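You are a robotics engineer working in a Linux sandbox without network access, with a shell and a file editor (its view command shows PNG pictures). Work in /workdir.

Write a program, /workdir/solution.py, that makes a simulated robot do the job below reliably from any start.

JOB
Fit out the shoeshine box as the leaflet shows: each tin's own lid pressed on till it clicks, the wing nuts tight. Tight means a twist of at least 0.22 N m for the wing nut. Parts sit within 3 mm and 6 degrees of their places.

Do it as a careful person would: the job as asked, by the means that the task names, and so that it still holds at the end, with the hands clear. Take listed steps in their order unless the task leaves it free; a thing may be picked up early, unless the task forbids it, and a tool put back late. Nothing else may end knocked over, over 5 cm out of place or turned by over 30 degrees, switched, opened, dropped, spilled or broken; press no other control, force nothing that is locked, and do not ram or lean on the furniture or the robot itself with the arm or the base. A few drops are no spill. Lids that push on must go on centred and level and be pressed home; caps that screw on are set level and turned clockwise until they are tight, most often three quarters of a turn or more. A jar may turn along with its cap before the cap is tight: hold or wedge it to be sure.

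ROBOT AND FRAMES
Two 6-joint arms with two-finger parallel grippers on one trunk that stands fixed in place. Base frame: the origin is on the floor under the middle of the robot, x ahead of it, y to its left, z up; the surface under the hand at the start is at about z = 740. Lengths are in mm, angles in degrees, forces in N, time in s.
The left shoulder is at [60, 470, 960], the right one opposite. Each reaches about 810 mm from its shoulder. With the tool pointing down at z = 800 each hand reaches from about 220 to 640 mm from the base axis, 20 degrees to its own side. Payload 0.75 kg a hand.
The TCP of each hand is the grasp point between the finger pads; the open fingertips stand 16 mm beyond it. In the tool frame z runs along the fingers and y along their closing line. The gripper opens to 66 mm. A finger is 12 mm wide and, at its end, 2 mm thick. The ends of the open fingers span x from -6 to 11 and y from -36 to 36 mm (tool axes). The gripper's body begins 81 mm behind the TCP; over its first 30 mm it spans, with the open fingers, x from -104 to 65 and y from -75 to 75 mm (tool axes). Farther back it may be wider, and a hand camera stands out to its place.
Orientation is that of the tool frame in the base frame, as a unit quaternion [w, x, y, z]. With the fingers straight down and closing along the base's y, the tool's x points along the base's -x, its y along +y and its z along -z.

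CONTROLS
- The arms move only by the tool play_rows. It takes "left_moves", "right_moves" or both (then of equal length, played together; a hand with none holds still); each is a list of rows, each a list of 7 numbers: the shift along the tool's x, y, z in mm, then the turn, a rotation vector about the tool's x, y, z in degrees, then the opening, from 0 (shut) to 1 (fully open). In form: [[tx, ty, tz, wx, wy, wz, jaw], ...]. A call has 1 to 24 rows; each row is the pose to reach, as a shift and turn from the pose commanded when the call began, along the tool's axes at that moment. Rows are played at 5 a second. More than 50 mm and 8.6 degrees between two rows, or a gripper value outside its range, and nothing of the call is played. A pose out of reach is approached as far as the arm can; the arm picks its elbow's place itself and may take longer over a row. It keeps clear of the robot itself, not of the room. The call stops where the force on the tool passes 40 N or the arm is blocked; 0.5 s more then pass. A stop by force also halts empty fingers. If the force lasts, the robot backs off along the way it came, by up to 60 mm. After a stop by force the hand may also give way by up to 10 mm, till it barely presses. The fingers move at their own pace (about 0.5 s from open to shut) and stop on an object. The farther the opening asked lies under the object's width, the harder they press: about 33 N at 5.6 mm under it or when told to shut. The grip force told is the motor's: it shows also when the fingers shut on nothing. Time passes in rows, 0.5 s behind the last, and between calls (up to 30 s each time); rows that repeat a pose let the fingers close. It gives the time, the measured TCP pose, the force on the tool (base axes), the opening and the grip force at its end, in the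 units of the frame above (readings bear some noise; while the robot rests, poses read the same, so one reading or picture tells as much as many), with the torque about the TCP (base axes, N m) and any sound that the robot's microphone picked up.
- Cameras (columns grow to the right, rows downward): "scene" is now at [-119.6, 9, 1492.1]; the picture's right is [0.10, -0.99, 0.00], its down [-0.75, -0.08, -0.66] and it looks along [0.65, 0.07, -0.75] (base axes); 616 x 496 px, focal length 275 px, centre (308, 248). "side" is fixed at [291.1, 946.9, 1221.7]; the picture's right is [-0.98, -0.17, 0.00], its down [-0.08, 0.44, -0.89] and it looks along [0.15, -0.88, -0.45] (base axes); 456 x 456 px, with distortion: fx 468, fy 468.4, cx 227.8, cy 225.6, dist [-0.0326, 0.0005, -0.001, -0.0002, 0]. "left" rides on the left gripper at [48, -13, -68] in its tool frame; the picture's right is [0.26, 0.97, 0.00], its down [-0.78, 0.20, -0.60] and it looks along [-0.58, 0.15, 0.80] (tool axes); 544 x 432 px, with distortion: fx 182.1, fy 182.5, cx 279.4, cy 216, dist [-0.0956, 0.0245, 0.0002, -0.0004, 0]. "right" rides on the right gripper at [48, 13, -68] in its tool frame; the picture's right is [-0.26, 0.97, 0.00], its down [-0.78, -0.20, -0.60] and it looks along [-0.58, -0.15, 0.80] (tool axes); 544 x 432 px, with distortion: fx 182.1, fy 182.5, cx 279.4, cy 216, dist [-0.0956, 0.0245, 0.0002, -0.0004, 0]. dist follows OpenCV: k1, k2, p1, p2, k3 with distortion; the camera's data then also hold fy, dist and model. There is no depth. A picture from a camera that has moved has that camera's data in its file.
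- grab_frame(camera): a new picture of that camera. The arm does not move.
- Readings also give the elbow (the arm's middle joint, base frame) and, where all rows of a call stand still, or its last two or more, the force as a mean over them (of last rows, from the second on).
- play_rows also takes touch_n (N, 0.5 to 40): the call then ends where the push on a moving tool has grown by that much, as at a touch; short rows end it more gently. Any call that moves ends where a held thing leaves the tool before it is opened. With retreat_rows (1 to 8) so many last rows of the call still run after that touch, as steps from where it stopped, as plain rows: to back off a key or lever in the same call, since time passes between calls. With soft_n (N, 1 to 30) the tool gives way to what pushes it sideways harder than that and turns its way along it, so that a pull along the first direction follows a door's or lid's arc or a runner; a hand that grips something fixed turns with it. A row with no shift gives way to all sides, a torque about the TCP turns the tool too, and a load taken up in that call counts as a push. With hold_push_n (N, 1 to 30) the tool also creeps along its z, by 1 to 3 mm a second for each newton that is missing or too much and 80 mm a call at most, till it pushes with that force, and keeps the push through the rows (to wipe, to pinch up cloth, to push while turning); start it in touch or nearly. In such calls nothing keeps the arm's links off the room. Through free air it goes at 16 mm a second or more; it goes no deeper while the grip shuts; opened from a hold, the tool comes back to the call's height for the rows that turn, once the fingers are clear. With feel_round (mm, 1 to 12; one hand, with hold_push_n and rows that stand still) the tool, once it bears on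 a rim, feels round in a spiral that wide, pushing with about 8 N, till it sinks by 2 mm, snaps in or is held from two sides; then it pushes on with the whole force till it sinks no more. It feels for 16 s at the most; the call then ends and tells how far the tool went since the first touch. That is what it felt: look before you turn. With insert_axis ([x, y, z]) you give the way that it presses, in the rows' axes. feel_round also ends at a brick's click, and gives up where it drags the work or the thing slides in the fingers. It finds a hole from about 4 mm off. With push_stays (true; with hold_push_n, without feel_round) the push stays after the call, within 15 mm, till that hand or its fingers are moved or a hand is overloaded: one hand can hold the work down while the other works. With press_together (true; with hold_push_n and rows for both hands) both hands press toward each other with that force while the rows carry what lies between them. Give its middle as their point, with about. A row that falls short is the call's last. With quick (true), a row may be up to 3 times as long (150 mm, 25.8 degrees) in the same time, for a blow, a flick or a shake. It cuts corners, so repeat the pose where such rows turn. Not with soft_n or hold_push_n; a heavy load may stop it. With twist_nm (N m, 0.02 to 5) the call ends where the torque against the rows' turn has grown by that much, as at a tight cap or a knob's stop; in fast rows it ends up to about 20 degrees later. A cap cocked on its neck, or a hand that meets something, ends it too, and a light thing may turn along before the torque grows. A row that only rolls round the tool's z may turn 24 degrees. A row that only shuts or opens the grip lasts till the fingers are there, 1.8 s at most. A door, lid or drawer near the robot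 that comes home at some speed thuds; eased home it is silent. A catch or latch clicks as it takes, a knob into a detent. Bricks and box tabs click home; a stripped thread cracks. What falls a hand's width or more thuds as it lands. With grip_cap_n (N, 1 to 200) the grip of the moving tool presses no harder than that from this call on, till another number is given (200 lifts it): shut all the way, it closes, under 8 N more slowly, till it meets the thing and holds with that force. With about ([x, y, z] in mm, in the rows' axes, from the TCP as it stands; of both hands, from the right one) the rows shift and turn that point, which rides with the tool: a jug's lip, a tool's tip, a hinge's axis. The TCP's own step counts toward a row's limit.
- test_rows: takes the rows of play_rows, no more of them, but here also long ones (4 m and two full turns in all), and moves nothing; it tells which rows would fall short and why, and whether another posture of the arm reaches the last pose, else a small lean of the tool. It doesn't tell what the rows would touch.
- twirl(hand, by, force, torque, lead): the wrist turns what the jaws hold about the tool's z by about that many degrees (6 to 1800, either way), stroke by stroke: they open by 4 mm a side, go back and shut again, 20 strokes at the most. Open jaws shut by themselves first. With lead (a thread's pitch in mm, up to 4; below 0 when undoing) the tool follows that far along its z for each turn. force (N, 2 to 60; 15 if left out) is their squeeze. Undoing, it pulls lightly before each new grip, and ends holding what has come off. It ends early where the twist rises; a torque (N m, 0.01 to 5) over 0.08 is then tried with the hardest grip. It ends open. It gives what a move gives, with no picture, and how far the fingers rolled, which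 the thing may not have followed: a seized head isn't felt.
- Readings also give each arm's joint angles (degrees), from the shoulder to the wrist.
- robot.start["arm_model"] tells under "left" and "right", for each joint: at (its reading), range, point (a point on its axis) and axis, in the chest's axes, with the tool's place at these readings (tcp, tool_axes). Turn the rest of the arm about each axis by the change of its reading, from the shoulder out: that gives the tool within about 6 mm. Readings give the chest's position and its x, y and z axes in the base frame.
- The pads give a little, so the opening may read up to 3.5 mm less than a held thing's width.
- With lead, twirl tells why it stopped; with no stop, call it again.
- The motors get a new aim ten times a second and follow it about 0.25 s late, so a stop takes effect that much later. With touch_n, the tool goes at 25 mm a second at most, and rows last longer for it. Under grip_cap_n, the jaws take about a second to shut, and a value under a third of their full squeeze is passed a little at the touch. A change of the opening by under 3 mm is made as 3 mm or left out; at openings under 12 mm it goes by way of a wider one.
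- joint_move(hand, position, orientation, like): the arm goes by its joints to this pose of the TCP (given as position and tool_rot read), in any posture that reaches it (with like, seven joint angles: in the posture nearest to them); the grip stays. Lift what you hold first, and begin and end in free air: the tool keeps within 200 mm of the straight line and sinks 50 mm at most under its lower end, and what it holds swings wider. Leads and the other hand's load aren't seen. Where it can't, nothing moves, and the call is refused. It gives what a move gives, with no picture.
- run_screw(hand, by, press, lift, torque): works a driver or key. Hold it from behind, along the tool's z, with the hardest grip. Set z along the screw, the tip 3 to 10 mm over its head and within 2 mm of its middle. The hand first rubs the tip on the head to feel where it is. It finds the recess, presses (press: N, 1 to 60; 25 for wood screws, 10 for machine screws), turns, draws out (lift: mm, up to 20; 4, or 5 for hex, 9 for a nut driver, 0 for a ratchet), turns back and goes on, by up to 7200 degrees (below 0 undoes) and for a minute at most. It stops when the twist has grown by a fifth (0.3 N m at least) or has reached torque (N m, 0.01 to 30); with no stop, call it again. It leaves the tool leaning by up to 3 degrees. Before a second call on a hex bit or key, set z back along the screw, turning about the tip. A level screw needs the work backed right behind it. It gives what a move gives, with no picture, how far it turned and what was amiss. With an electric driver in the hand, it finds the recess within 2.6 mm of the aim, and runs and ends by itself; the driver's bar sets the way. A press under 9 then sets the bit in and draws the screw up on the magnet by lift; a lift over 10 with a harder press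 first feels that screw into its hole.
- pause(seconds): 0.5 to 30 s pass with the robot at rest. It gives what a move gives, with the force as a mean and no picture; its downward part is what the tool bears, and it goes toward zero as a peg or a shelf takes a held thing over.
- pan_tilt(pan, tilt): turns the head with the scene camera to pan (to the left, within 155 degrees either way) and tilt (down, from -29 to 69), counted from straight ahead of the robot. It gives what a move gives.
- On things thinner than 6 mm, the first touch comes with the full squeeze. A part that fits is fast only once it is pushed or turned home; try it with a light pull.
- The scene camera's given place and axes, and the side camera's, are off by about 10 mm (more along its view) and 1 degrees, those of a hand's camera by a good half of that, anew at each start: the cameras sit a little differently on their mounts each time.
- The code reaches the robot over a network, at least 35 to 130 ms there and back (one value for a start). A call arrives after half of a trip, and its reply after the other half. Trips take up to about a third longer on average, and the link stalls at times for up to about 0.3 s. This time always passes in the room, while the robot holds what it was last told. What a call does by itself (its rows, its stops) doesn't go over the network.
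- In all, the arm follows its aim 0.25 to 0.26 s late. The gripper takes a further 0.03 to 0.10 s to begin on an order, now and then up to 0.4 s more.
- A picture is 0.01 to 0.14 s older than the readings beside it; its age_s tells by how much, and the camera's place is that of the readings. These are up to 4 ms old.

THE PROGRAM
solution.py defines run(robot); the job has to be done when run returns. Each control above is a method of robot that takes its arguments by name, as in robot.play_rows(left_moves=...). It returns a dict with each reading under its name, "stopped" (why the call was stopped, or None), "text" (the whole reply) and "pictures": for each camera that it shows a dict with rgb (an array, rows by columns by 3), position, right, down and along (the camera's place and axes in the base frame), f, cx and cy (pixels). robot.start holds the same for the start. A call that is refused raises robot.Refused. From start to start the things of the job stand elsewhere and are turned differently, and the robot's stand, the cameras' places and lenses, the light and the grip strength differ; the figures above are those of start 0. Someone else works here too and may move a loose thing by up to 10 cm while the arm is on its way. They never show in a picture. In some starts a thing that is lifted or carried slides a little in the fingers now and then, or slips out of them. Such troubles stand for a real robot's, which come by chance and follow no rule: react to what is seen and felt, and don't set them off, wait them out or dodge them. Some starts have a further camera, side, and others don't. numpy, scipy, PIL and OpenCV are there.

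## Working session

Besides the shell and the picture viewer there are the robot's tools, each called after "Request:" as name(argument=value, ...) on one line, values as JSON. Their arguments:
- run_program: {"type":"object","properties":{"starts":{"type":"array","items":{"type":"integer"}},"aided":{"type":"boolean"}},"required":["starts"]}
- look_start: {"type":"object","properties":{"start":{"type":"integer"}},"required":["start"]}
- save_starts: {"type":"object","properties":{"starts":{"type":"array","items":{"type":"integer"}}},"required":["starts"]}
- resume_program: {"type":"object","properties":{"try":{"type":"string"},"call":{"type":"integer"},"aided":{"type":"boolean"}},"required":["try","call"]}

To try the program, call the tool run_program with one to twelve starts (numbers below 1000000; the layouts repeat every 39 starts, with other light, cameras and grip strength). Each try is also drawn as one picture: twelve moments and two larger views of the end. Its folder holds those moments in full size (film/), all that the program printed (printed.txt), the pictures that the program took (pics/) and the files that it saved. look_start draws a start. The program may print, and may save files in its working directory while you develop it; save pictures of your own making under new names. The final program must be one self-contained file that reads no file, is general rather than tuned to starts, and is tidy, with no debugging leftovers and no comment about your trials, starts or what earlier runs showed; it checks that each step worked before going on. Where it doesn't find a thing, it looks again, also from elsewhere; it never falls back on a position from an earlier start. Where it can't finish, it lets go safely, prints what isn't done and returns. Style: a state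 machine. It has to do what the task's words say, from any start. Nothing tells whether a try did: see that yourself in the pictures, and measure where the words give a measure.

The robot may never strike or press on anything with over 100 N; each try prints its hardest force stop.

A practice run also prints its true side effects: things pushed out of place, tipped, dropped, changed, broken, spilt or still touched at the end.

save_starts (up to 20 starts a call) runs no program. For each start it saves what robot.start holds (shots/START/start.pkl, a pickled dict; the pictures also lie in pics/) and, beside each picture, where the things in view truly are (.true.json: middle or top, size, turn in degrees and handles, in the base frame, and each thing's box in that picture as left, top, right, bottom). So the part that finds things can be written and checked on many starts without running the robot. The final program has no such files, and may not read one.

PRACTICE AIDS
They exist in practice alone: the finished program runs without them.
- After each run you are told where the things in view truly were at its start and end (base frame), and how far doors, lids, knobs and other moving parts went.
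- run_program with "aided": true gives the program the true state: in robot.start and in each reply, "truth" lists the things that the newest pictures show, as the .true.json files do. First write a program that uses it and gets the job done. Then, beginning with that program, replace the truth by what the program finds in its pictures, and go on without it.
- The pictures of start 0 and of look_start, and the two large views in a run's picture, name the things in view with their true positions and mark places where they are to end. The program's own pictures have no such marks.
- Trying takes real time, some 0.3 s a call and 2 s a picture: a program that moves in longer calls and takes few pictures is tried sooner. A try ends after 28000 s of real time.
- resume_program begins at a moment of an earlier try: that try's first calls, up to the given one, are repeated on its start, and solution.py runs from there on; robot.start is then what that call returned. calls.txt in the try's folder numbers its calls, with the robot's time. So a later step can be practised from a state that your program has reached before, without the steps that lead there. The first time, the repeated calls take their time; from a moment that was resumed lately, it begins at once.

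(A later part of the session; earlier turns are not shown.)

```bash
cd /workdir && ls -la . src exp tmp | head -120 && wc -l src/*.py exp/*.py
```

```text
.:
total 120
drwxr-xr-x 10 agent agent  4096 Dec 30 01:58 .
drwxr-xr-x 22 root  root   4096 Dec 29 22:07 ..
drwxr-xr-x  2 agent agent  4096 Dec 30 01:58 __pycache__
-rwxr-xr-x  1 agent agent   161 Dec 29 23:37 build.sh
-rw-r--r--  1 agent agent  4251 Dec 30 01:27 dev.py
drwxr-xr-x  2 agent agent  4096 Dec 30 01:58 exp
drwxr-xr-x  2 agent agent  4096 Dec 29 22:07 pics
-rwxr-xr-x  1 agent agent   127 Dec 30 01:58 py
drwxr-xr-x 52 agent agent  4096 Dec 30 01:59 runs
drwxr-xr-x 41 agent agent  4096 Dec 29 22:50 shots
-rw-r--r--  1 agent agent 56742 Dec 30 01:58 solution.py
drwxr-xr-x  2 agent agent  4096 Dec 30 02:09 src
drwxr-xr-x  3 agent agent  4096 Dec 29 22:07 start0
drwxr-xr-x  2 agent agent  4096 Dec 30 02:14 tmp

exp:
total 76
drwxr-xr-x  2 agent agent 4096 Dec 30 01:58 .
drwxr-xr-x 10 agent agent 4096 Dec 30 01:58 ..
-rw-r--r--  1 agent agent 1571 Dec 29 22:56 e1.py
-rw-r--r--  1 agent agent 1505 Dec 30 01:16 e10.py
-rw-r--r--  1 agent agent 1488 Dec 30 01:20 e11.py
-rw-r--r--  1 agent agent 1675 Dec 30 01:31 e12.py
-rw-r--r--  1 agent agent 2111 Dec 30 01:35 e13.py
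-rw-r--r--  1 agent agent 1015 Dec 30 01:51 e14.py
-rw-r--r--  1 agent agent  701 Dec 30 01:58 e15.py
-rw-r--r--  1 agent agent 1399 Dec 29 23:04 e2.py
-rw-r--r--  1 agent agent  662 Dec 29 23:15 e3.py
-rw-r--r--  1 agent agent 1723 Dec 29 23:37 e4.py
-rw-r--r--  1 agent agent  857 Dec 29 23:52 e5.py
-rw-r--r--  1 agent agent  729 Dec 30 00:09 e6.py
-rw-r--r--  1 agent agent 1238 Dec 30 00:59 e7.py
-rw-r--r--  1 agent agent 2414 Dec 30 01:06 e8.py
-rw-r--r--  1 agent agent 2094 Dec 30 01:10 e9.py
-rw-r--r--  1 agent agent 2063 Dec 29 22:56 lib0.py
-rw-r--r--  1 agent agent 3116 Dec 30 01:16 lib1.py

src:
total 100
drwxr-xr-x  2 agent agent  4096 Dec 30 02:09 .
drwxr-xr-x 10 agent agent  4096 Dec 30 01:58 ..
-rw-r--r--  1 agent agent  4560 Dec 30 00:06 a_geo.py
-rw-r--r--  1 agent agent 15563 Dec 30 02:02 b_vision.py
-rw-r--r--  1 agent agent  2810 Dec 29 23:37 c_filter.py
-rw-r--r--  1 agent agent  9691 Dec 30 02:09 d_shapes.py
-rw-r--r--  1 agent agent 10721 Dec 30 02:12 d_skins.py
-rw-r--r--  1 agent agent 12626 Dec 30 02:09 e_cell.py
-rw-r--r--  1 agent agent  9077 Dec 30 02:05 f_plan.py
-rw-r--r--  1 agent agent  5767 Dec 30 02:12 g_find.py
-rw-r--r--  1 agent agent  3489 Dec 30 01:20 z_dev.py

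tmp:
total 188820
drwxr-xr-x  2 agent agent      4096 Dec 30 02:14 .
drwxr-xr-x 10 agent agent      4096 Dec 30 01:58 ..
-rw-r--r--  1 agent agent   3142236 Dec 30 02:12 a.png
-rw-r--r--  1 agent agent    405838 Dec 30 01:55 b.png
-rw-r--r--  1 agent agent      1211 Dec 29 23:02 b0.py
-rw-r--r--  1 agent agent       502 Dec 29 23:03 b2.py
-rw-r--r--  1 agent agent      1192 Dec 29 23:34 b3.py
-rw-r--r--  1 agent agent      1221 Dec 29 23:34 b4.py
-rw-r--r--  1 agent agent       560 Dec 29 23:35 b5.py
-rw-r--r--  1 agent agent      2808 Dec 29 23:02 boxm.py
-rw-r--r--  1 agent agent    249297 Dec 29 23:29 cam_006.pkl
-rw-r--r--  1 agent agent    112492 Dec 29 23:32 cam_008_start40.pkl
-rw-r--r--  1 agent agent    112142 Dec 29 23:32 cam_008_start41.pkl
-rw-r--r--  1 agent agent    108936 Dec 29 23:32 cam_008_start42.pkl
-rw-r--r--  1 agent agent    109285 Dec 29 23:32 cam_008_start43.pkl
-rw-r--r--  1 agent agent    112567 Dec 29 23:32 cam_008_start44.pkl
-rw-r--r--  1 agent agent    109036 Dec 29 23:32 cam_008_start45.pkl
-rw-r--r--  1 agent agent    109010 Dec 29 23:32 cam_008_start46.pkl
-rw-r--r--  1 agent agent    112442 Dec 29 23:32 cam_008_start47.pkl
-rw-r--r--  1 agent agent    112342 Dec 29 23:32 cam_008_start48.pkl
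-rw-r--r--  1 agent agent    112667 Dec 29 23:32 cam_008_start49.pkl
-rw-r--r--  1 agent agent    108961 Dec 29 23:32 cam_008_start50.pkl
-rw-r--r--  1 agent agent    109136 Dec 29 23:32 cam_008_start52.pkl
-rw-r--r--  1 agent agent       703 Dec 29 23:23 crops.py
-rw-r--r--  1 agent agent    593567 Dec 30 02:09 det_008_start40.png
-rw-r--r--  1 agent agent    626496 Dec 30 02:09 det_008_start41.png
-rw-r--r--  1 agent agent    648679 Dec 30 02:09 det_008_start42.png
-rw-r--r--  1 agent agent    633517 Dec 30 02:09 det_008_start43.png
-rw-r--r--  1 agent agent    609906 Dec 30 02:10 det_008_start44.png
-rw-r--r--  1 agent agent    597953 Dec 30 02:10 det_008_start45.png
-rw-r--r--  1 agent agent    608214 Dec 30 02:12 det_026_start100.png
-rw-r--r--  1 agent agent    584534 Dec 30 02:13 det_026_start101.png
-rw-r--r--  1 agent agent    639100 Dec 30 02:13 det_026_start103.png
-rw-r--r--  1 agent agent    623217 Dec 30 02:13 det_026_start81.png
-rw-r--r--  1 agent agent    597484 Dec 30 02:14 det_026_start84.png
-rw-r--r--  1 agent agent    688560 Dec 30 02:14 det_026_start89.png
-rw-r--r--  1 agent agent    618717 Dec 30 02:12 det_026_start90.png
-rw-r--r--  1 agent agent    572453 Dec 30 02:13 det_026_start91.png
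-rw-r--r--  1 agent agent    568983 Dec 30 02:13 det_026_start93.png
-rw-r--r--  1 agent agent    567225 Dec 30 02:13 det_026_start96.png
-rw-r--r--  1 agent agent    631063 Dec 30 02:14 det_026_start98.png
-rw-r--r--  1 agent agent    567525 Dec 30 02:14 det_026_start99.png
-rw-r--r--  1 agent agent      1391 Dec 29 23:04 e1.py
-rw-r--r--  1 agent agent      3551 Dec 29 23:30 f2.py
-rw-r--r--  1 agent agent       654 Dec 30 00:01 fake.py
-rw-r--r--  1 agent agent      2866 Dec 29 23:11 fing.py
-rw-r--r--  1 agent agent       631 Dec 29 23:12 fp.pkl
-rw-r--r--  1 agent agent       635 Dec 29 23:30 fp2.pkl
-rw-r--r--  1 agent agent      1500 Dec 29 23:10 g1.py
-rw-r--r--  1 agent agent      1185 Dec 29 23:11 g2.py
-rw-r--r--  1 agent agent       605 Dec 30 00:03 g3.py
-rw-r--r--  1 agent agent      1580 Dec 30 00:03 g4.py
-rw-r--r--  1 agent agent 135389569 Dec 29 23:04 items2.pkl
-rw-r--r--  1 agent agent       838 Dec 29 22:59 j.py
-rw-r--r--  1 agent agent       360 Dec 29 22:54 l.py
-rw-r--r--  1 agent agent      1497 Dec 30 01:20 lay.py
-rw-r--r--  1 agent agent    534978 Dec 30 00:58 layouts.png
-rw-r--r--  1 agent agent       476 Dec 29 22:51 m.py
-rw-r--r--  1 agent agent      1251 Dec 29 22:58 mont.py
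-rw-r--r--  1 agent agent  39485905 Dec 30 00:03 mut.pkl
-rw-r--r--  1 agent agent       874 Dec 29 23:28 o.txt
-rw-r--r--  1 agent agent      1938 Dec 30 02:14 o1
-rw-r--r--  1 agent agent      1972 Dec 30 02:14 o2
-rw-r--r--  1 agent agent      1081 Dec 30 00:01 p1.py
   161 src/a_geo.py
   309 src/b_vision.py
    82 src/c_filter.py
   248 src/d_shapes.py
   193 src/d_skins.py
   278 src/e_cell.py
   178 src/f_plan.py
   110 src/g_find.py
    70 src/z_dev.py
    22 exp/e1.py
    23 exp/e10.py
    19 exp/e11.py
    28 exp/e12.py
    30 exp/e13.py
    12 exp/e14.py
    13 exp/e15.py
    37 exp/e2.py
     9 exp/e3.py
    32 exp/e4.py
    19 exp/e5.py
    11 exp/e6.py
    20 exp/e7.py
    38 exp/e8.py
    31 exp/e9.py
    42 exp/lib0.py
    52 exp/lib1.py
  2067 total
```

```bash
cd /workdir && cat src/a_geo.py src/b_vision.py src/c_filter.py
```

```text
import collections
import functools
import math

import cv2
import numpy as np
from scipy.spatial import ConvexHull
from scipy.spatial.transform import Rotation

# ---------------------------------------------------------------- rigid motions

EX, EY, EZ = np.eye(3)
DOWN = np.diag([-1.0, 1.0, -1.0])


def vec(*values):
    return np.array(values, float)


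def norm(v):
    return float(np.linalg.norm(v))


def unit(v):
    return np.asarray(v, float) / max(norm(v), 1e-12)


def wrap(angle, period=360.0):
    return (angle + period / 2) % period - period / 2


def rx(angle):
    c, s = math.cos(math.radians(angle)), math.sin(math.radians(angle))
    return np.array([[1, 0, 0], [0, c, -s], [0, s, c]])


def ry(angle):
    c, s = math.cos(math.radians(angle)), math.sin(math.radians(angle))
    return np.array([[c, 0, s], [0, 1, 0], [-s, 0, c]])


def rz(angle):
    c, s = math.cos(math.radians(angle)), math.sin(math.radians(angle))
    return np.array([[c, -s, 0], [s, c, 0], [0, 0, 1]])


def turn(rotvec):
    """The matrix of a rotation vector given in degrees."""
    return cv2.Rodrigues(np.radians(np.asarray(rotvec, float)))[0]


def rotvec(R):
    """The rotation vector of a matrix, in degrees."""
    return Rotation.from_matrix(R[:3, :3]).as_rotvec(degrees=True)


def pose(p=(0, 0, 0), R=None):
    T = np.eye(4)
    T[:3, 3] = p
    if R is not None:
        T[:3, :3] = R
    return T


def flat(x, y, z, yaw=0.0):
    return pose((x, y, z), rz(yaw))


def inv(T):
    return pose(-T[:3, :3].T @ T[:3, 3], T[:3, :3].T)


def at(T, points):
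    return np.asarray(points, float) @ T[:3, :3].T + T[:3, 3]


def shifted(T, by):
    return pose(T[:3, 3] + by, T[:3, :3])


def raised(T, height):
    return shifted(T, EZ * height)


def yaw_of(T):
    return math.degrees(math.atan2(T[1, 0], T[0, 0]))


def tilt_of(T):
    return math.degrees(math.acos(min(1.0, max(-1.0, T[2, 2]))))


def step(d):
    """The small motion (shift in mm, turn in degrees) as a pose."""
    return pose(d[:3], turn(d[3:]))


def unstep(T):
    return np.r_[T[:3, 3], rotvec(T)]


def blend(A, B, share):
    return A @ step(unstep(inv(A) @ B) * share)


def skew(v):
    return np.array([[0, -v[2], v[1]], [v[2], 0, -v[0]], [-v[1], v[0], 0]])


# ---------------------------------------------------------------- arm kinematics

SIDE = {"left": -1.0, "right": 1.0}
SHOULDER = {"left": vec(60, 470, 960), "right": vec(60, -470, 960)}
UPPER_ARM, ELBOW_BEND, FOREARM, HAND = 305.85, 11.23, 300.0, 199.7
FLANGE = np.array([[0.0, 0, 1], [0, 1, 0], [-1, 0, 0]])
JOINT_LOW = vec(-172, -100, 31, -120, 8, -172)
JOINT_HIGH = vec(172, 68, 165, 120, 122, 172)


def arm_chain(hand, q):
    """Tool pose, joint points and joint axes at the six joint angles q."""
    s = SIDE[hand]
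    base = rz(s * q[0])
    elbow = SHOULDER[hand] + base @ ry(q[1] + ELBOW_BEND) @ EZ * UPPER_ARM
    fore = base @ ry(q[1] + q[2] - 90)
    wrist = elbow + fore[:, 0] * FOREARM
    rolled = fore @ rx(s * q[3])
    bent = rolled @ ry(q[4])
    tool = pose(wrist + bent[:, 0] * HAND, bent @ rx(s * q[5]) @ FLANGE)
    points = np.array([SHOULDER[hand], SHOULDER[hand], elbow, wrist, wrist, wrist])
    axes = np.array([s * EZ, base[:, 1], base[:, 1], s * fore[:, 0], rolled[:, 1], s * bent[:, 0]])
    return tool, points, axes


def forward(hand, q):
    return arm_chain(hand, q)[0]


def jacobian(hand, q):
    """Shift (mm) and turn (degrees) of the tool, in base axes, for a degree of each joint."""
    tool, points, axes = arm_chain(hand, q)
    return np.vstack([np.cross(axes, tool[:3, 3] - points).T * math.pi / 180, axes.T])


def joints_for(hand, T):
    """Joint angles (elbow up, wrist bent down) for a tool pose; None beyond the arm's length."""
    s = SIDE[hand]
    w = T[:3, 3] - T[:3, 2] * HAND - SHOULDER[hand]
    length = norm(w)
    if not 60 < length < UPPER_ARM + FOREARM:
        return None
    heading = math.degrees(math.atan2(w[1], w[0]))
    bend = math.degrees(math.acos((length ** 2 - UPPER_ARM ** 2 - FOREARM ** 2) / (2 * UPPER_ARM * FOREARM)))
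    lift = math.degrees(math.acos((length ** 2 + UPPER_ARM ** 2 - FOREARM ** 2) / (2 * UPPER_ARM * length)))
    q1 = math.degrees(math.atan2(math.hypot(w[0], w[1]), w[2])) - lift - ELBOW_BEND
    q2 = bend + ELBOW_BEND
    M = (rz(heading) @ ry(q1 + q2 - 90)).T @ T[:3, :3] @ FLANGE.T
    q4 = math.degrees(math.acos(min(1.0, max(-1.0, M[0, 0]))))
    q3 = math.degrees(math.atan2(M[1, 0], -M[2, 0]))
    q5 = math.degrees(math.atan2(M[0, 1], M[0, 2]))
    return vec(s * heading, q1, q2, s * q3, q4, s * q5)
# ---------------------------------------------------------------- pictures and edge models


class View:
    """One picture with its lens and the camera's place as it was read."""

    def __init__(self, picture):
        self.rgb = np.asarray(picture["rgb"], np.float32)
        self.height, self.width = self.rgb.shape[:2]
        self.focal = vec(picture["f"], picture.get("fy", picture["f"]))
        self.centre = vec(picture["cx"], picture["cy"]) + PIXEL_ORIGIN
        self.dist = np.asarray(picture.get("dist", np.zeros(5)), float)
        axes = np.column_stack([picture["right"], picture["down"], picture["along"]])
        self.read = pose(picture["position"], Rotation.from_matrix(axes).as_matrix())
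        self.tone = cv2.GaussianBlur(self.rgb / 255, (0, 0), 0.6)

    def project(self, points):
        """Pixels of points given in the camera's frame."""
        points = np.asarray(points, float)
        depth = np.maximum(points[..., 2], 1e-3)
        x, y = np.clip(points[..., 0] / depth, -4, 4), np.clip(points[..., 1] / depth, -4, 4)
        k1, k2, p1, p2, k3 = self.dist
        r2 = x * x + y * y
        radial = 1 + r2 * (k1 + r2 * (k2 + r2 * k3))
        u = x * radial + 2 * p1 * x * y + p2 * (r2 + 2 * x * x)
        v = y * radial + p1 * (r2 + 2 * y * y) + 2 * p2 * x * y
        return np.stack([u, v], -1) * self.focal + self.centre

    def rays(self, pixels):
        """Directions, in the camera's frame, that pixels look along."""
        pixels = np.asarray(pixels, float)
        xy = (pixels - self.centre) / self.focal
        for _ in range(25):
            ray = np.concatenate([xy, np.ones_like(xy[..., :1])], -1)
            xy = xy + 0.6 * (pixels - self.project(ray)) / self.focal
        return np.concatenate([xy, np.ones_like(xy[..., :1])], -1)

    def inside(self, pixels, margin=2.0):
        u, v = pixels[..., 0], pixels[..., 1]
        return (u > margin) & (v > margin) & (u < self.width - 1 - margin) & (v < self.height - 1 - margin)

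    @staticmethod
    def sample(image, pixels):
        pixels = np.asarray(pixels, np.float32)
        grid = pixels.reshape(-1, pixels.shape[-2], 2)
        out = cv2.remap(image, grid[..., 0], grid[..., 1], cv2.INTER_LINEAR, borderMode=cv2.BORDER_REPLICATE)
        return out.reshape(pixels.shape[:-1] + image.shape[2:])


PIXEL_ORIGIN = -0.5


def circle(radius, z, centre=(0, 0), count=16):
    a = np.arange(count) * 2 * math.pi / count
    return np.column_stack([centre[0] + radius * np.cos(a), centre[1] + radius * np.sin(a), np.full(count, z)])


def corners(xs, ys, zs):
    return np.array([[x, y, z] for x in xs for y in ys for z in zs], float)


def hull_planes(points):
    planes = ConvexHull(points).equations
    return planes[np.unique(np.round(planes, 3) + 0.0, axis=0, return_index=True)[1]]


def hull_probes(points, spacing):
    """Points along the edges of a convex solid."""
    hull = ConvexHull(points)
    edges = np.unique(np.sort(hull.simplices[:, [0, 1, 1, 2, 2, 0]].reshape(-1, 2), axis=1), axis=0)
    return np.vstack([np.linspace(points[a], points[b], 2 + int(norm(points[a] - points[b]) / spacing))
                      for a, b in edges])


class Shape:
    """A rigid thing: short pieces of its edges, and convex solids that hide what lies behind."""

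    def __init__(self):
        self.rows, self.cones, self.solids, self.wells = [], [], [], []

    def line(self, a, b, weight=1.0, spacing=7.0):
        a, b = np.asarray(a, float), np.asarray(b, float)
        count = max(1, round(norm(b - a) / spacing))
        for k in range(count):
            self.rows.append(np.r_[a + (b - a) * (k + 0.5) / count, (b - a) * 0.4 / count, weight])

    def outline(self, points, weight=1.0, spacing=7.0):
        for a, b in zip(points, np.roll(points, -1, axis=0)):
            self.line(a, b, weight, spacing)

    def ring(self, radius, z, centre=(0, 0), weight=1.0):
        count = int(np.clip(round(radius * 1.3), 12, 36))
        for p in circle(radius, z, centre, count):
            tangent = vec(centre[1] - p[1], p[0] - centre[0], 0) * 0.7 * math.pi / count
            self.rows.append(np.r_[p, tangent, weight])

    def well(self, radius, top, bottom, centre, weight=1.0):
        """A round hole: its rim, and the edge of its floor as far as the rim shows it."""
        self.ring(radius, top, centre, weight)
        first = len(self.rows)
        self.ring(radius, bottom, centre, weight)
        self.wells.append((first, len(self.rows), vec(*centre), radius, top))

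    def solid(self, points):
        self.solids.append(np.asarray(points, float))

    def cone(self, r0, z0, r1, z1, centre=(0, 0), weight=1.0):
        self.solid(np.vstack([circle(r0, z0, centre), circle(r1, z1, centre)]))
        if weight:
            self.cones.append((vec(*centre), r0, z0, r1, z1, weight))

    def block(self, xs, ys, zs, top=1.0, sides=1.0, foot=1.0, spacing=7.0):
        self.solid(corners(xs, ys, zs))
        rim = [(xs[0], ys[0]), (xs[1], ys[0]), (xs[1], ys[1]), (xs[0], ys[1])]
        for z, weight in ((zs[1], top), (zs[0], foot)):
            if weight:
                self.outline([(x, y, z) for x, y in rim], weight, spacing)
        for x, y in rim if sides else []:
            self.line((x, y, zs[0]), (x, y, zs[1]), sides, spacing)

    def done(self, spacing=8.0):
        self.rows = np.array(self.rows).reshape(-1, 7)
        planes = [hull_planes(s) for s in self.solids]
        self.starts = np.cumsum([0] + [len(p) for p in planes[:-1]])
        self.planes = np.vstack(planes)
        self.points = np.vstack(self.solids)
        self.probes = np.vstack([hull_probes(s, spacing) for s in self.solids])
        self.probes = self.probes[np.unique(np.rint(self.probes * 2.5 / spacing), axis=0, return_index=True)[1]]
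        self.low, self.high = self.points.min(0), self.points.max(0)
        self.middle, self.radius = (self.low + self.high) / 2, norm(self.high - self.low) / 2
        return self

    def distance(self, points, enough):
        """The least distance of points (in the shape's frame) from its solids, up to enough."""
        points = points[((points > self.low - enough) & (points < self.high + enough)).all(1)]
        if not len(points):
            return enough
        over = np.maximum.reduceat(points @ self.planes[:, :3].T + self.planes[:, 3], self.starts, 1)
        return min(enough, float(over.min()))

    def hides(self, eye, points, grow=-0.25):
        """Which points lie behind or in this shape, seen from eye (both in its frame)."""
        near = (self.planes[:, :3] @ eye + self.planes[:, 3] - grow).astype(np.float32)
        far = (points @ self.planes[:, :3].T + self.planes[:, 3] - grow).astype(np.float32)
        cross = near / np.where(np.abs(near - far) < 1e-6, 1e-6, near - far)
        enter = np.where(near > 0, np.where(far > 0, 2, cross), 0)
        leave = np.where((near <= 0) & (far > 0), cross, 1)
        return (np.maximum.reduceat(enter, self.starts, 1) < np.minimum.reduceat(leave, self.starts, 1)).any(1)

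    def depths(self, eye, rays, grow):
        """How far each ray from eye runs till it meets this shape, in its own lengths."""
        slope = (rays @ self.planes[:, :3].T).astype(np.float32)
        cross = (grow - self.planes[:, :3] @ eye - self.planes[:, 3]).astype(np.float32) / (slope + 1e-9)
        enter = np.maximum.reduceat(np.where(slope < 0, cross, 0), self.starts, 1)
        leave = np.minimum.reduceat(np.where(slope < 0, np.inf, cross), self.starts, 1)
        return np.where(enter < leave, enter, np.inf).min(1)

    def pieces(self, eye):
        """Edge pieces (middle, half length, weight) seen from eye, and whether the shape itself shows them."""
        rows = [self.rows]
        for centre, r0, z0, r1, z1, weight in self.cones:
            off = eye[:2] - centre
            at_eye = r0 + (r1 - r0) * (eye[2] - z0) / (z1 - z0)
            spread = math.acos(np.clip(at_eye / max(norm(off), 1e-6), -1, 1))
            count = max(1, round(abs(z1 - z0) / 5))
            share = (np.arange(count)[:, None] + 0.5) / count
            for side in (-1, 1):
                a = math.atan2(off[1], off[0]) + side * spread
                low, high = (np.r_[centre + r * vec(math.cos(a), math.sin(a)), z] for r, z in ((r0, z0), (r1, z1)))
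                shown = weight * (abs(at_eye) < 0.9 * norm(off))
                rest = np.tile(np.r_[(high - low) * 0.4 / count, shown], (count, 1))
                rows.append(np.hstack([low + (high - low) * share, rest]))
        rows = np.vstack(rows)
        shown = (rows[:, 6] > 0) & ~self.hides(eye, rows[:, :3])
        for first, last, centre, radius, top in self.wells:
            p = rows[first:last, :3]
            through = p + (eye - p) * ((top - p[:, 2:]) / (eye[2] - p[:, 2:]))
            shown[first:last] &= np.linalg.norm(through[:, :2] - centre, axis=1) < radius - 1.0
        return rows, shown


def gap_between(a, A, b, B, enough):
    """The clearance between shape a at pose A and shape b at pose B, up to enough."""
    if norm(at(A, a.middle) - at(B, b.middle)) > a.radius + b.radius + enough:
        return enough
    T = inv(B) @ A
    return min(b.distance(at(T, a.probes), enough), a.distance(at(inv(T), b.probes), enough))


def seen_pieces(view, shape, T, screens=()):
    """The pieces of a shape at pose T (camera's frame) that no screen (shape, pose, margin) hides."""
    rows, shown = shape.pieces(inv(T)[:3, 3])
    points = at(T, rows[:, :3])
    shown &= (points[:, 2] > 12) & view.inside(view.project(points), 3)
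    for screen, place, margin in screens:
        index = np.flatnonzero(shown)
        if len(index):
            back = inv(place)
            shown[index] = ~screen.hides(back[:3, 3], at(back, points[index]), margin)
    return rows[shown], np.flatnonzero(shown)


class Edges:
    """The picture's edges found across the pieces of a shape, and how the pieces move with its pose."""

    def __init__(self, view, rows, T, reach):
        middle, half = at(T, rows[:, :3]), rows[:, 3:6] @ T[:3, :3].T
        self.pixels = view.project(middle)
        along = (view.project(middle + half) - view.project(middle - half)) / 2
        length = np.maximum(np.linalg.norm(along, axis=1), 1e-6)
        self.normals = along[:, ::-1] * vec(1, -1) / length[:, None]
        self.weights = rows[:, 6] * np.minimum(length / 2.0, 1.0)
        self.slopes = np.column_stack([((view.project(middle + 0.01 * axis) - self.pixels) * self.normals).sum(1) / 0.01
                                       for axis in T[:3, :3].T])
        self.jacobian = np.hstack([self.slopes, np.cross(rows[:, :3], self.slopes) * math.pi / 180])
        offsets = np.arange(-reach - 1.5, reach + 1.6, 0.5)
        spots = self.pixels[:, None] + along[:, None] * np.linspace(-1, 1, 4)[:, None]
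        profile = view.sample(view.tone, spots[:, :, None] + self.normals[:, None, None] * offsets[:, None]).mean(1)
        strength = np.linalg.norm(profile[:, 2:] - profile[:, :-2], axis=2)
        before, here, after = strength[:, :-2], strength[:, 1:-1], strength[:, 2:]
        peak = np.where((here > before) & (here >= after), here, 0)
        best = np.argsort(-peak, axis=1)[:, :int(np.clip(reach, 3, 9))]
        fine = 0.25 * (after - before) / np.maximum(2 * here - before - after, 1e-6)
        self.offsets = np.take_along_axis(offsets[2:-2] + fine, best, 1)
        self.contrast = np.take_along_axis(peak / (profile[:, 2:-2].mean(2) + 0.1), best, 1)
        self.strength = self.contrast ** 2 / (self.contrast ** 2 + FAINT_EDGE ** 2)

    def support(self, moves, blur):
        """How well the pieces lie on edges after each of these small motions."""
        grid = np.arange(-60, 60.01, 0.5)
        table = (self.strength[:, :, None] * np.exp(-0.5 * ((grid - self.offsets[:, :, None]) / blur) ** 2)).max(1)
        index = np.clip(np.rint(moves @ self.jacobian.T * 2).astype(np.int32) + 120, 0, 240)
        return table.astype(np.float32)[np.arange(len(table)), index] @ self.weights

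    def nearest(self, move, blur):
        """For each piece the offset of the edge it belongs to, and the trust in that."""
        like = self.strength * np.exp(-0.5 * ((self.offsets - (self.jacobian @ move)[:, None]) / blur) ** 2)
        total = like.sum(1) + 1e-9
        return (like * self.offsets).sum(1) / total, np.minimum(like.max(1) * 1.0, 1.0)


FAINT_EDGE = 0.035
EDGE_NOISE = 0.7
RANDOM = np.random.default_rng(0)


class Fit:
    """A shape's pose in a camera's frame, what the picture tells about it, and the share of edges found."""

    def __init__(self, T, information, gradient, score, amount):
        self.T, self.information, self.gradient, self.score, self.amount = T, information, gradient, score, amount


def search_moves(edges, spread, start, reach):
    """Draw motions from the prior and narrow down on the few that lay the pieces on edges best."""
    root = np.linalg.cholesky(spread)
    values, axes = np.linalg.eigh((edges.jacobian @ root).T @ (edges.jacobian @ root) / len(edges.weights))
    visible = np.sqrt(np.maximum(values, 1e-9))
    draws = RANDOM.normal(size=(4000, 6)) * np.minimum(1.2, visible)
    blur = max(1.0, reach / 6)
    while True:
        merit = edges.support(start + draws @ (root @ axes).T, blur) / edges.weights.sum()
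        merit = merit - 0.004 * (draws ** 2).sum(1)
        kept = draws[np.argsort(-merit)[:60]]
        if blur <= 0.9:
            break
        jitter = np.minimum(0.5 * blur / visible, 0.4 * np.minimum(1, visible))
        draws = np.vstack([kept, np.repeat(kept, 25, 0) + RANDOM.normal(size=(1500, 6)) * jitter])
        blur *= 0.7
    return start + root @ axes @ kept[0]


def settle_shape(view, shape, T, T0, prior, screens):
    """Draw a shape from T onto the nearest edges."""
    for blurs in ((2.0, 1.5, 1.2), (1.2, 1.0, 0.8), (0.8, 0.7, 0.7)):
        rows = seen_pieces(view, shape, T, screens)[0]
        if len(rows) < 6:
            return None
        edges, move, off = Edges(view, rows, T, 5), np.zeros(6), unstep(inv(T0) @ T)
        for blur in blurs:
            offset, trust = edges.nearest(move, blur)
            weighted = edges.jacobian * (trust * edges.weights / EDGE_NOISE ** 2)[:, None]
            information, gradient = weighted.T @ edges.jacobian, weighted.T @ offset
            move = np.linalg.solve(information + prior, gradient - prior @ off)
        T = T @ step(move)
    amount = float(edges.weights.sum()) + 1e-6
    return Fit(T, information, gradient - information @ move, float(trust @ edges.weights) / amount, amount)


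def fit_shape(view, shape, T0, spread, screens=(), good=0.7):
    """Lay a shape on the picture's edges, from the pose T0 with the covariance spread (shape's frame)."""
    T, prior, best = T0, np.linalg.inv(spread), None
    for _ in range(3):
        rows = seen_pieces(view, shape, T, screens)[0]
        if len(rows) < 6:
            break
        rows = rows[np.sort(RANDOM.permutation(len(rows))[:300])]
        slopes = Edges(view, rows, T, 1).jacobian
        typical = np.percentile(np.sqrt(((slopes @ spread) * slopes).sum(1)), 80)
        if typical > 1.0:
            reach = min(45, math.ceil(3 * typical) + 2)
            T = T @ step(search_moves(Edges(view, rows, T, reach), spread, -unstep(inv(T0) @ T), reach))
        fit = settle_shape(view, shape, T, T0, prior, screens)
        if fit and (best is None or fit.score > best.score):
            best = fit
        if not fit or best.score > good or typical < 4.0:
            break
        T = fit.T
    return best


# ---------------------------------------------------------------- estimation


def adjoint(T):
    """Carries a small motion from the frame T to the frame that T is given in."""
    A = np.zeros((6, 6))
    A[:3, :3] = A[3:, 3:] = T[:3, :3]
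    A[:3, 3:] = skew(T[:3, 3]) @ T[:3, :3] * math.pi / 180
    return A


def variances(*deviations):
    return np.diag(np.square(np.hstack(deviations).astype(float)))


class Frame:
    """A pose with its slope: how it moves, in its own axes, with the filter's state."""

    def __init__(self, T, slope):
        self.T, self.slope = T, slope

    def then(self, local, part=None):
        slope = adjoint(inv(local)) @ self.slope
        if part is not None:
            slope[:, part] += np.eye(6)
        return Frame(self.T @ local, slope)

    def seen_from(self, other):
        T = inv(other.T) @ self.T
        return Frame(T, self.slope - adjoint(inv(T)) @ other.slope)


class Filter:
    """One Kalman filter for the errors of the arms and cameras and for the poses of all things."""

    SIZE = 210

    def __init__(self):
        self.cov = np.zeros((self.SIZE, self.SIZE))
        self.owners, self.used = [], 0

    def enrol(self, owner, *deviations):
        spread = variances(*deviations)
        part = slice(self.used, self.used + len(spread))
        self.used = part.stop
        self.owners.append((owner, part))
        self.cov[part, part] = spread
        return part

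    def origin(self):
        return Frame(np.eye(4), np.zeros((6, self.SIZE)))

    def spread(self, frame):
        return frame.slope @ self.cov @ frame.slope.T + 1e-6 * np.eye(6)

    def loosen(self, part, *deviations):
        self.cov[part, part] += variances(*deviations)

    def fade(self, part, share):
        """Keep only this share of what is known about some states."""
        self.cov[part, :] *= share
        self.cov[:, part] *= share

    def observe(self, predict, fit, floor):
        """Take in a fit of the pose that predict() gives; floor is the least uncertainty of any fit."""
        soften = np.linalg.inv(np.eye(6) + fit.information @ floor)
        information, moved = soften @ fit.information, np.zeros(self.SIZE)
        for _ in range(3):
            frame = predict()
            pull = soften @ fit.gradient + information @ (unstep(inv(frame.T) @ fit.T) + frame.slope @ moved)
            cross = self.cov @ frame.slope.T
            gain = cross @ np.linalg.inv(np.eye(6) + information @ frame.slope @ cross)
            change = gain @ pull - moved
            for owner, part in self.owners:
                owner.correct(change[part])
            moved += change
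            if np.abs(change).max() < 0.3:
                break
        self.cov -= gain @ information @ cross.T
        self.cov = (self.cov + self.cov.T) / 2
```

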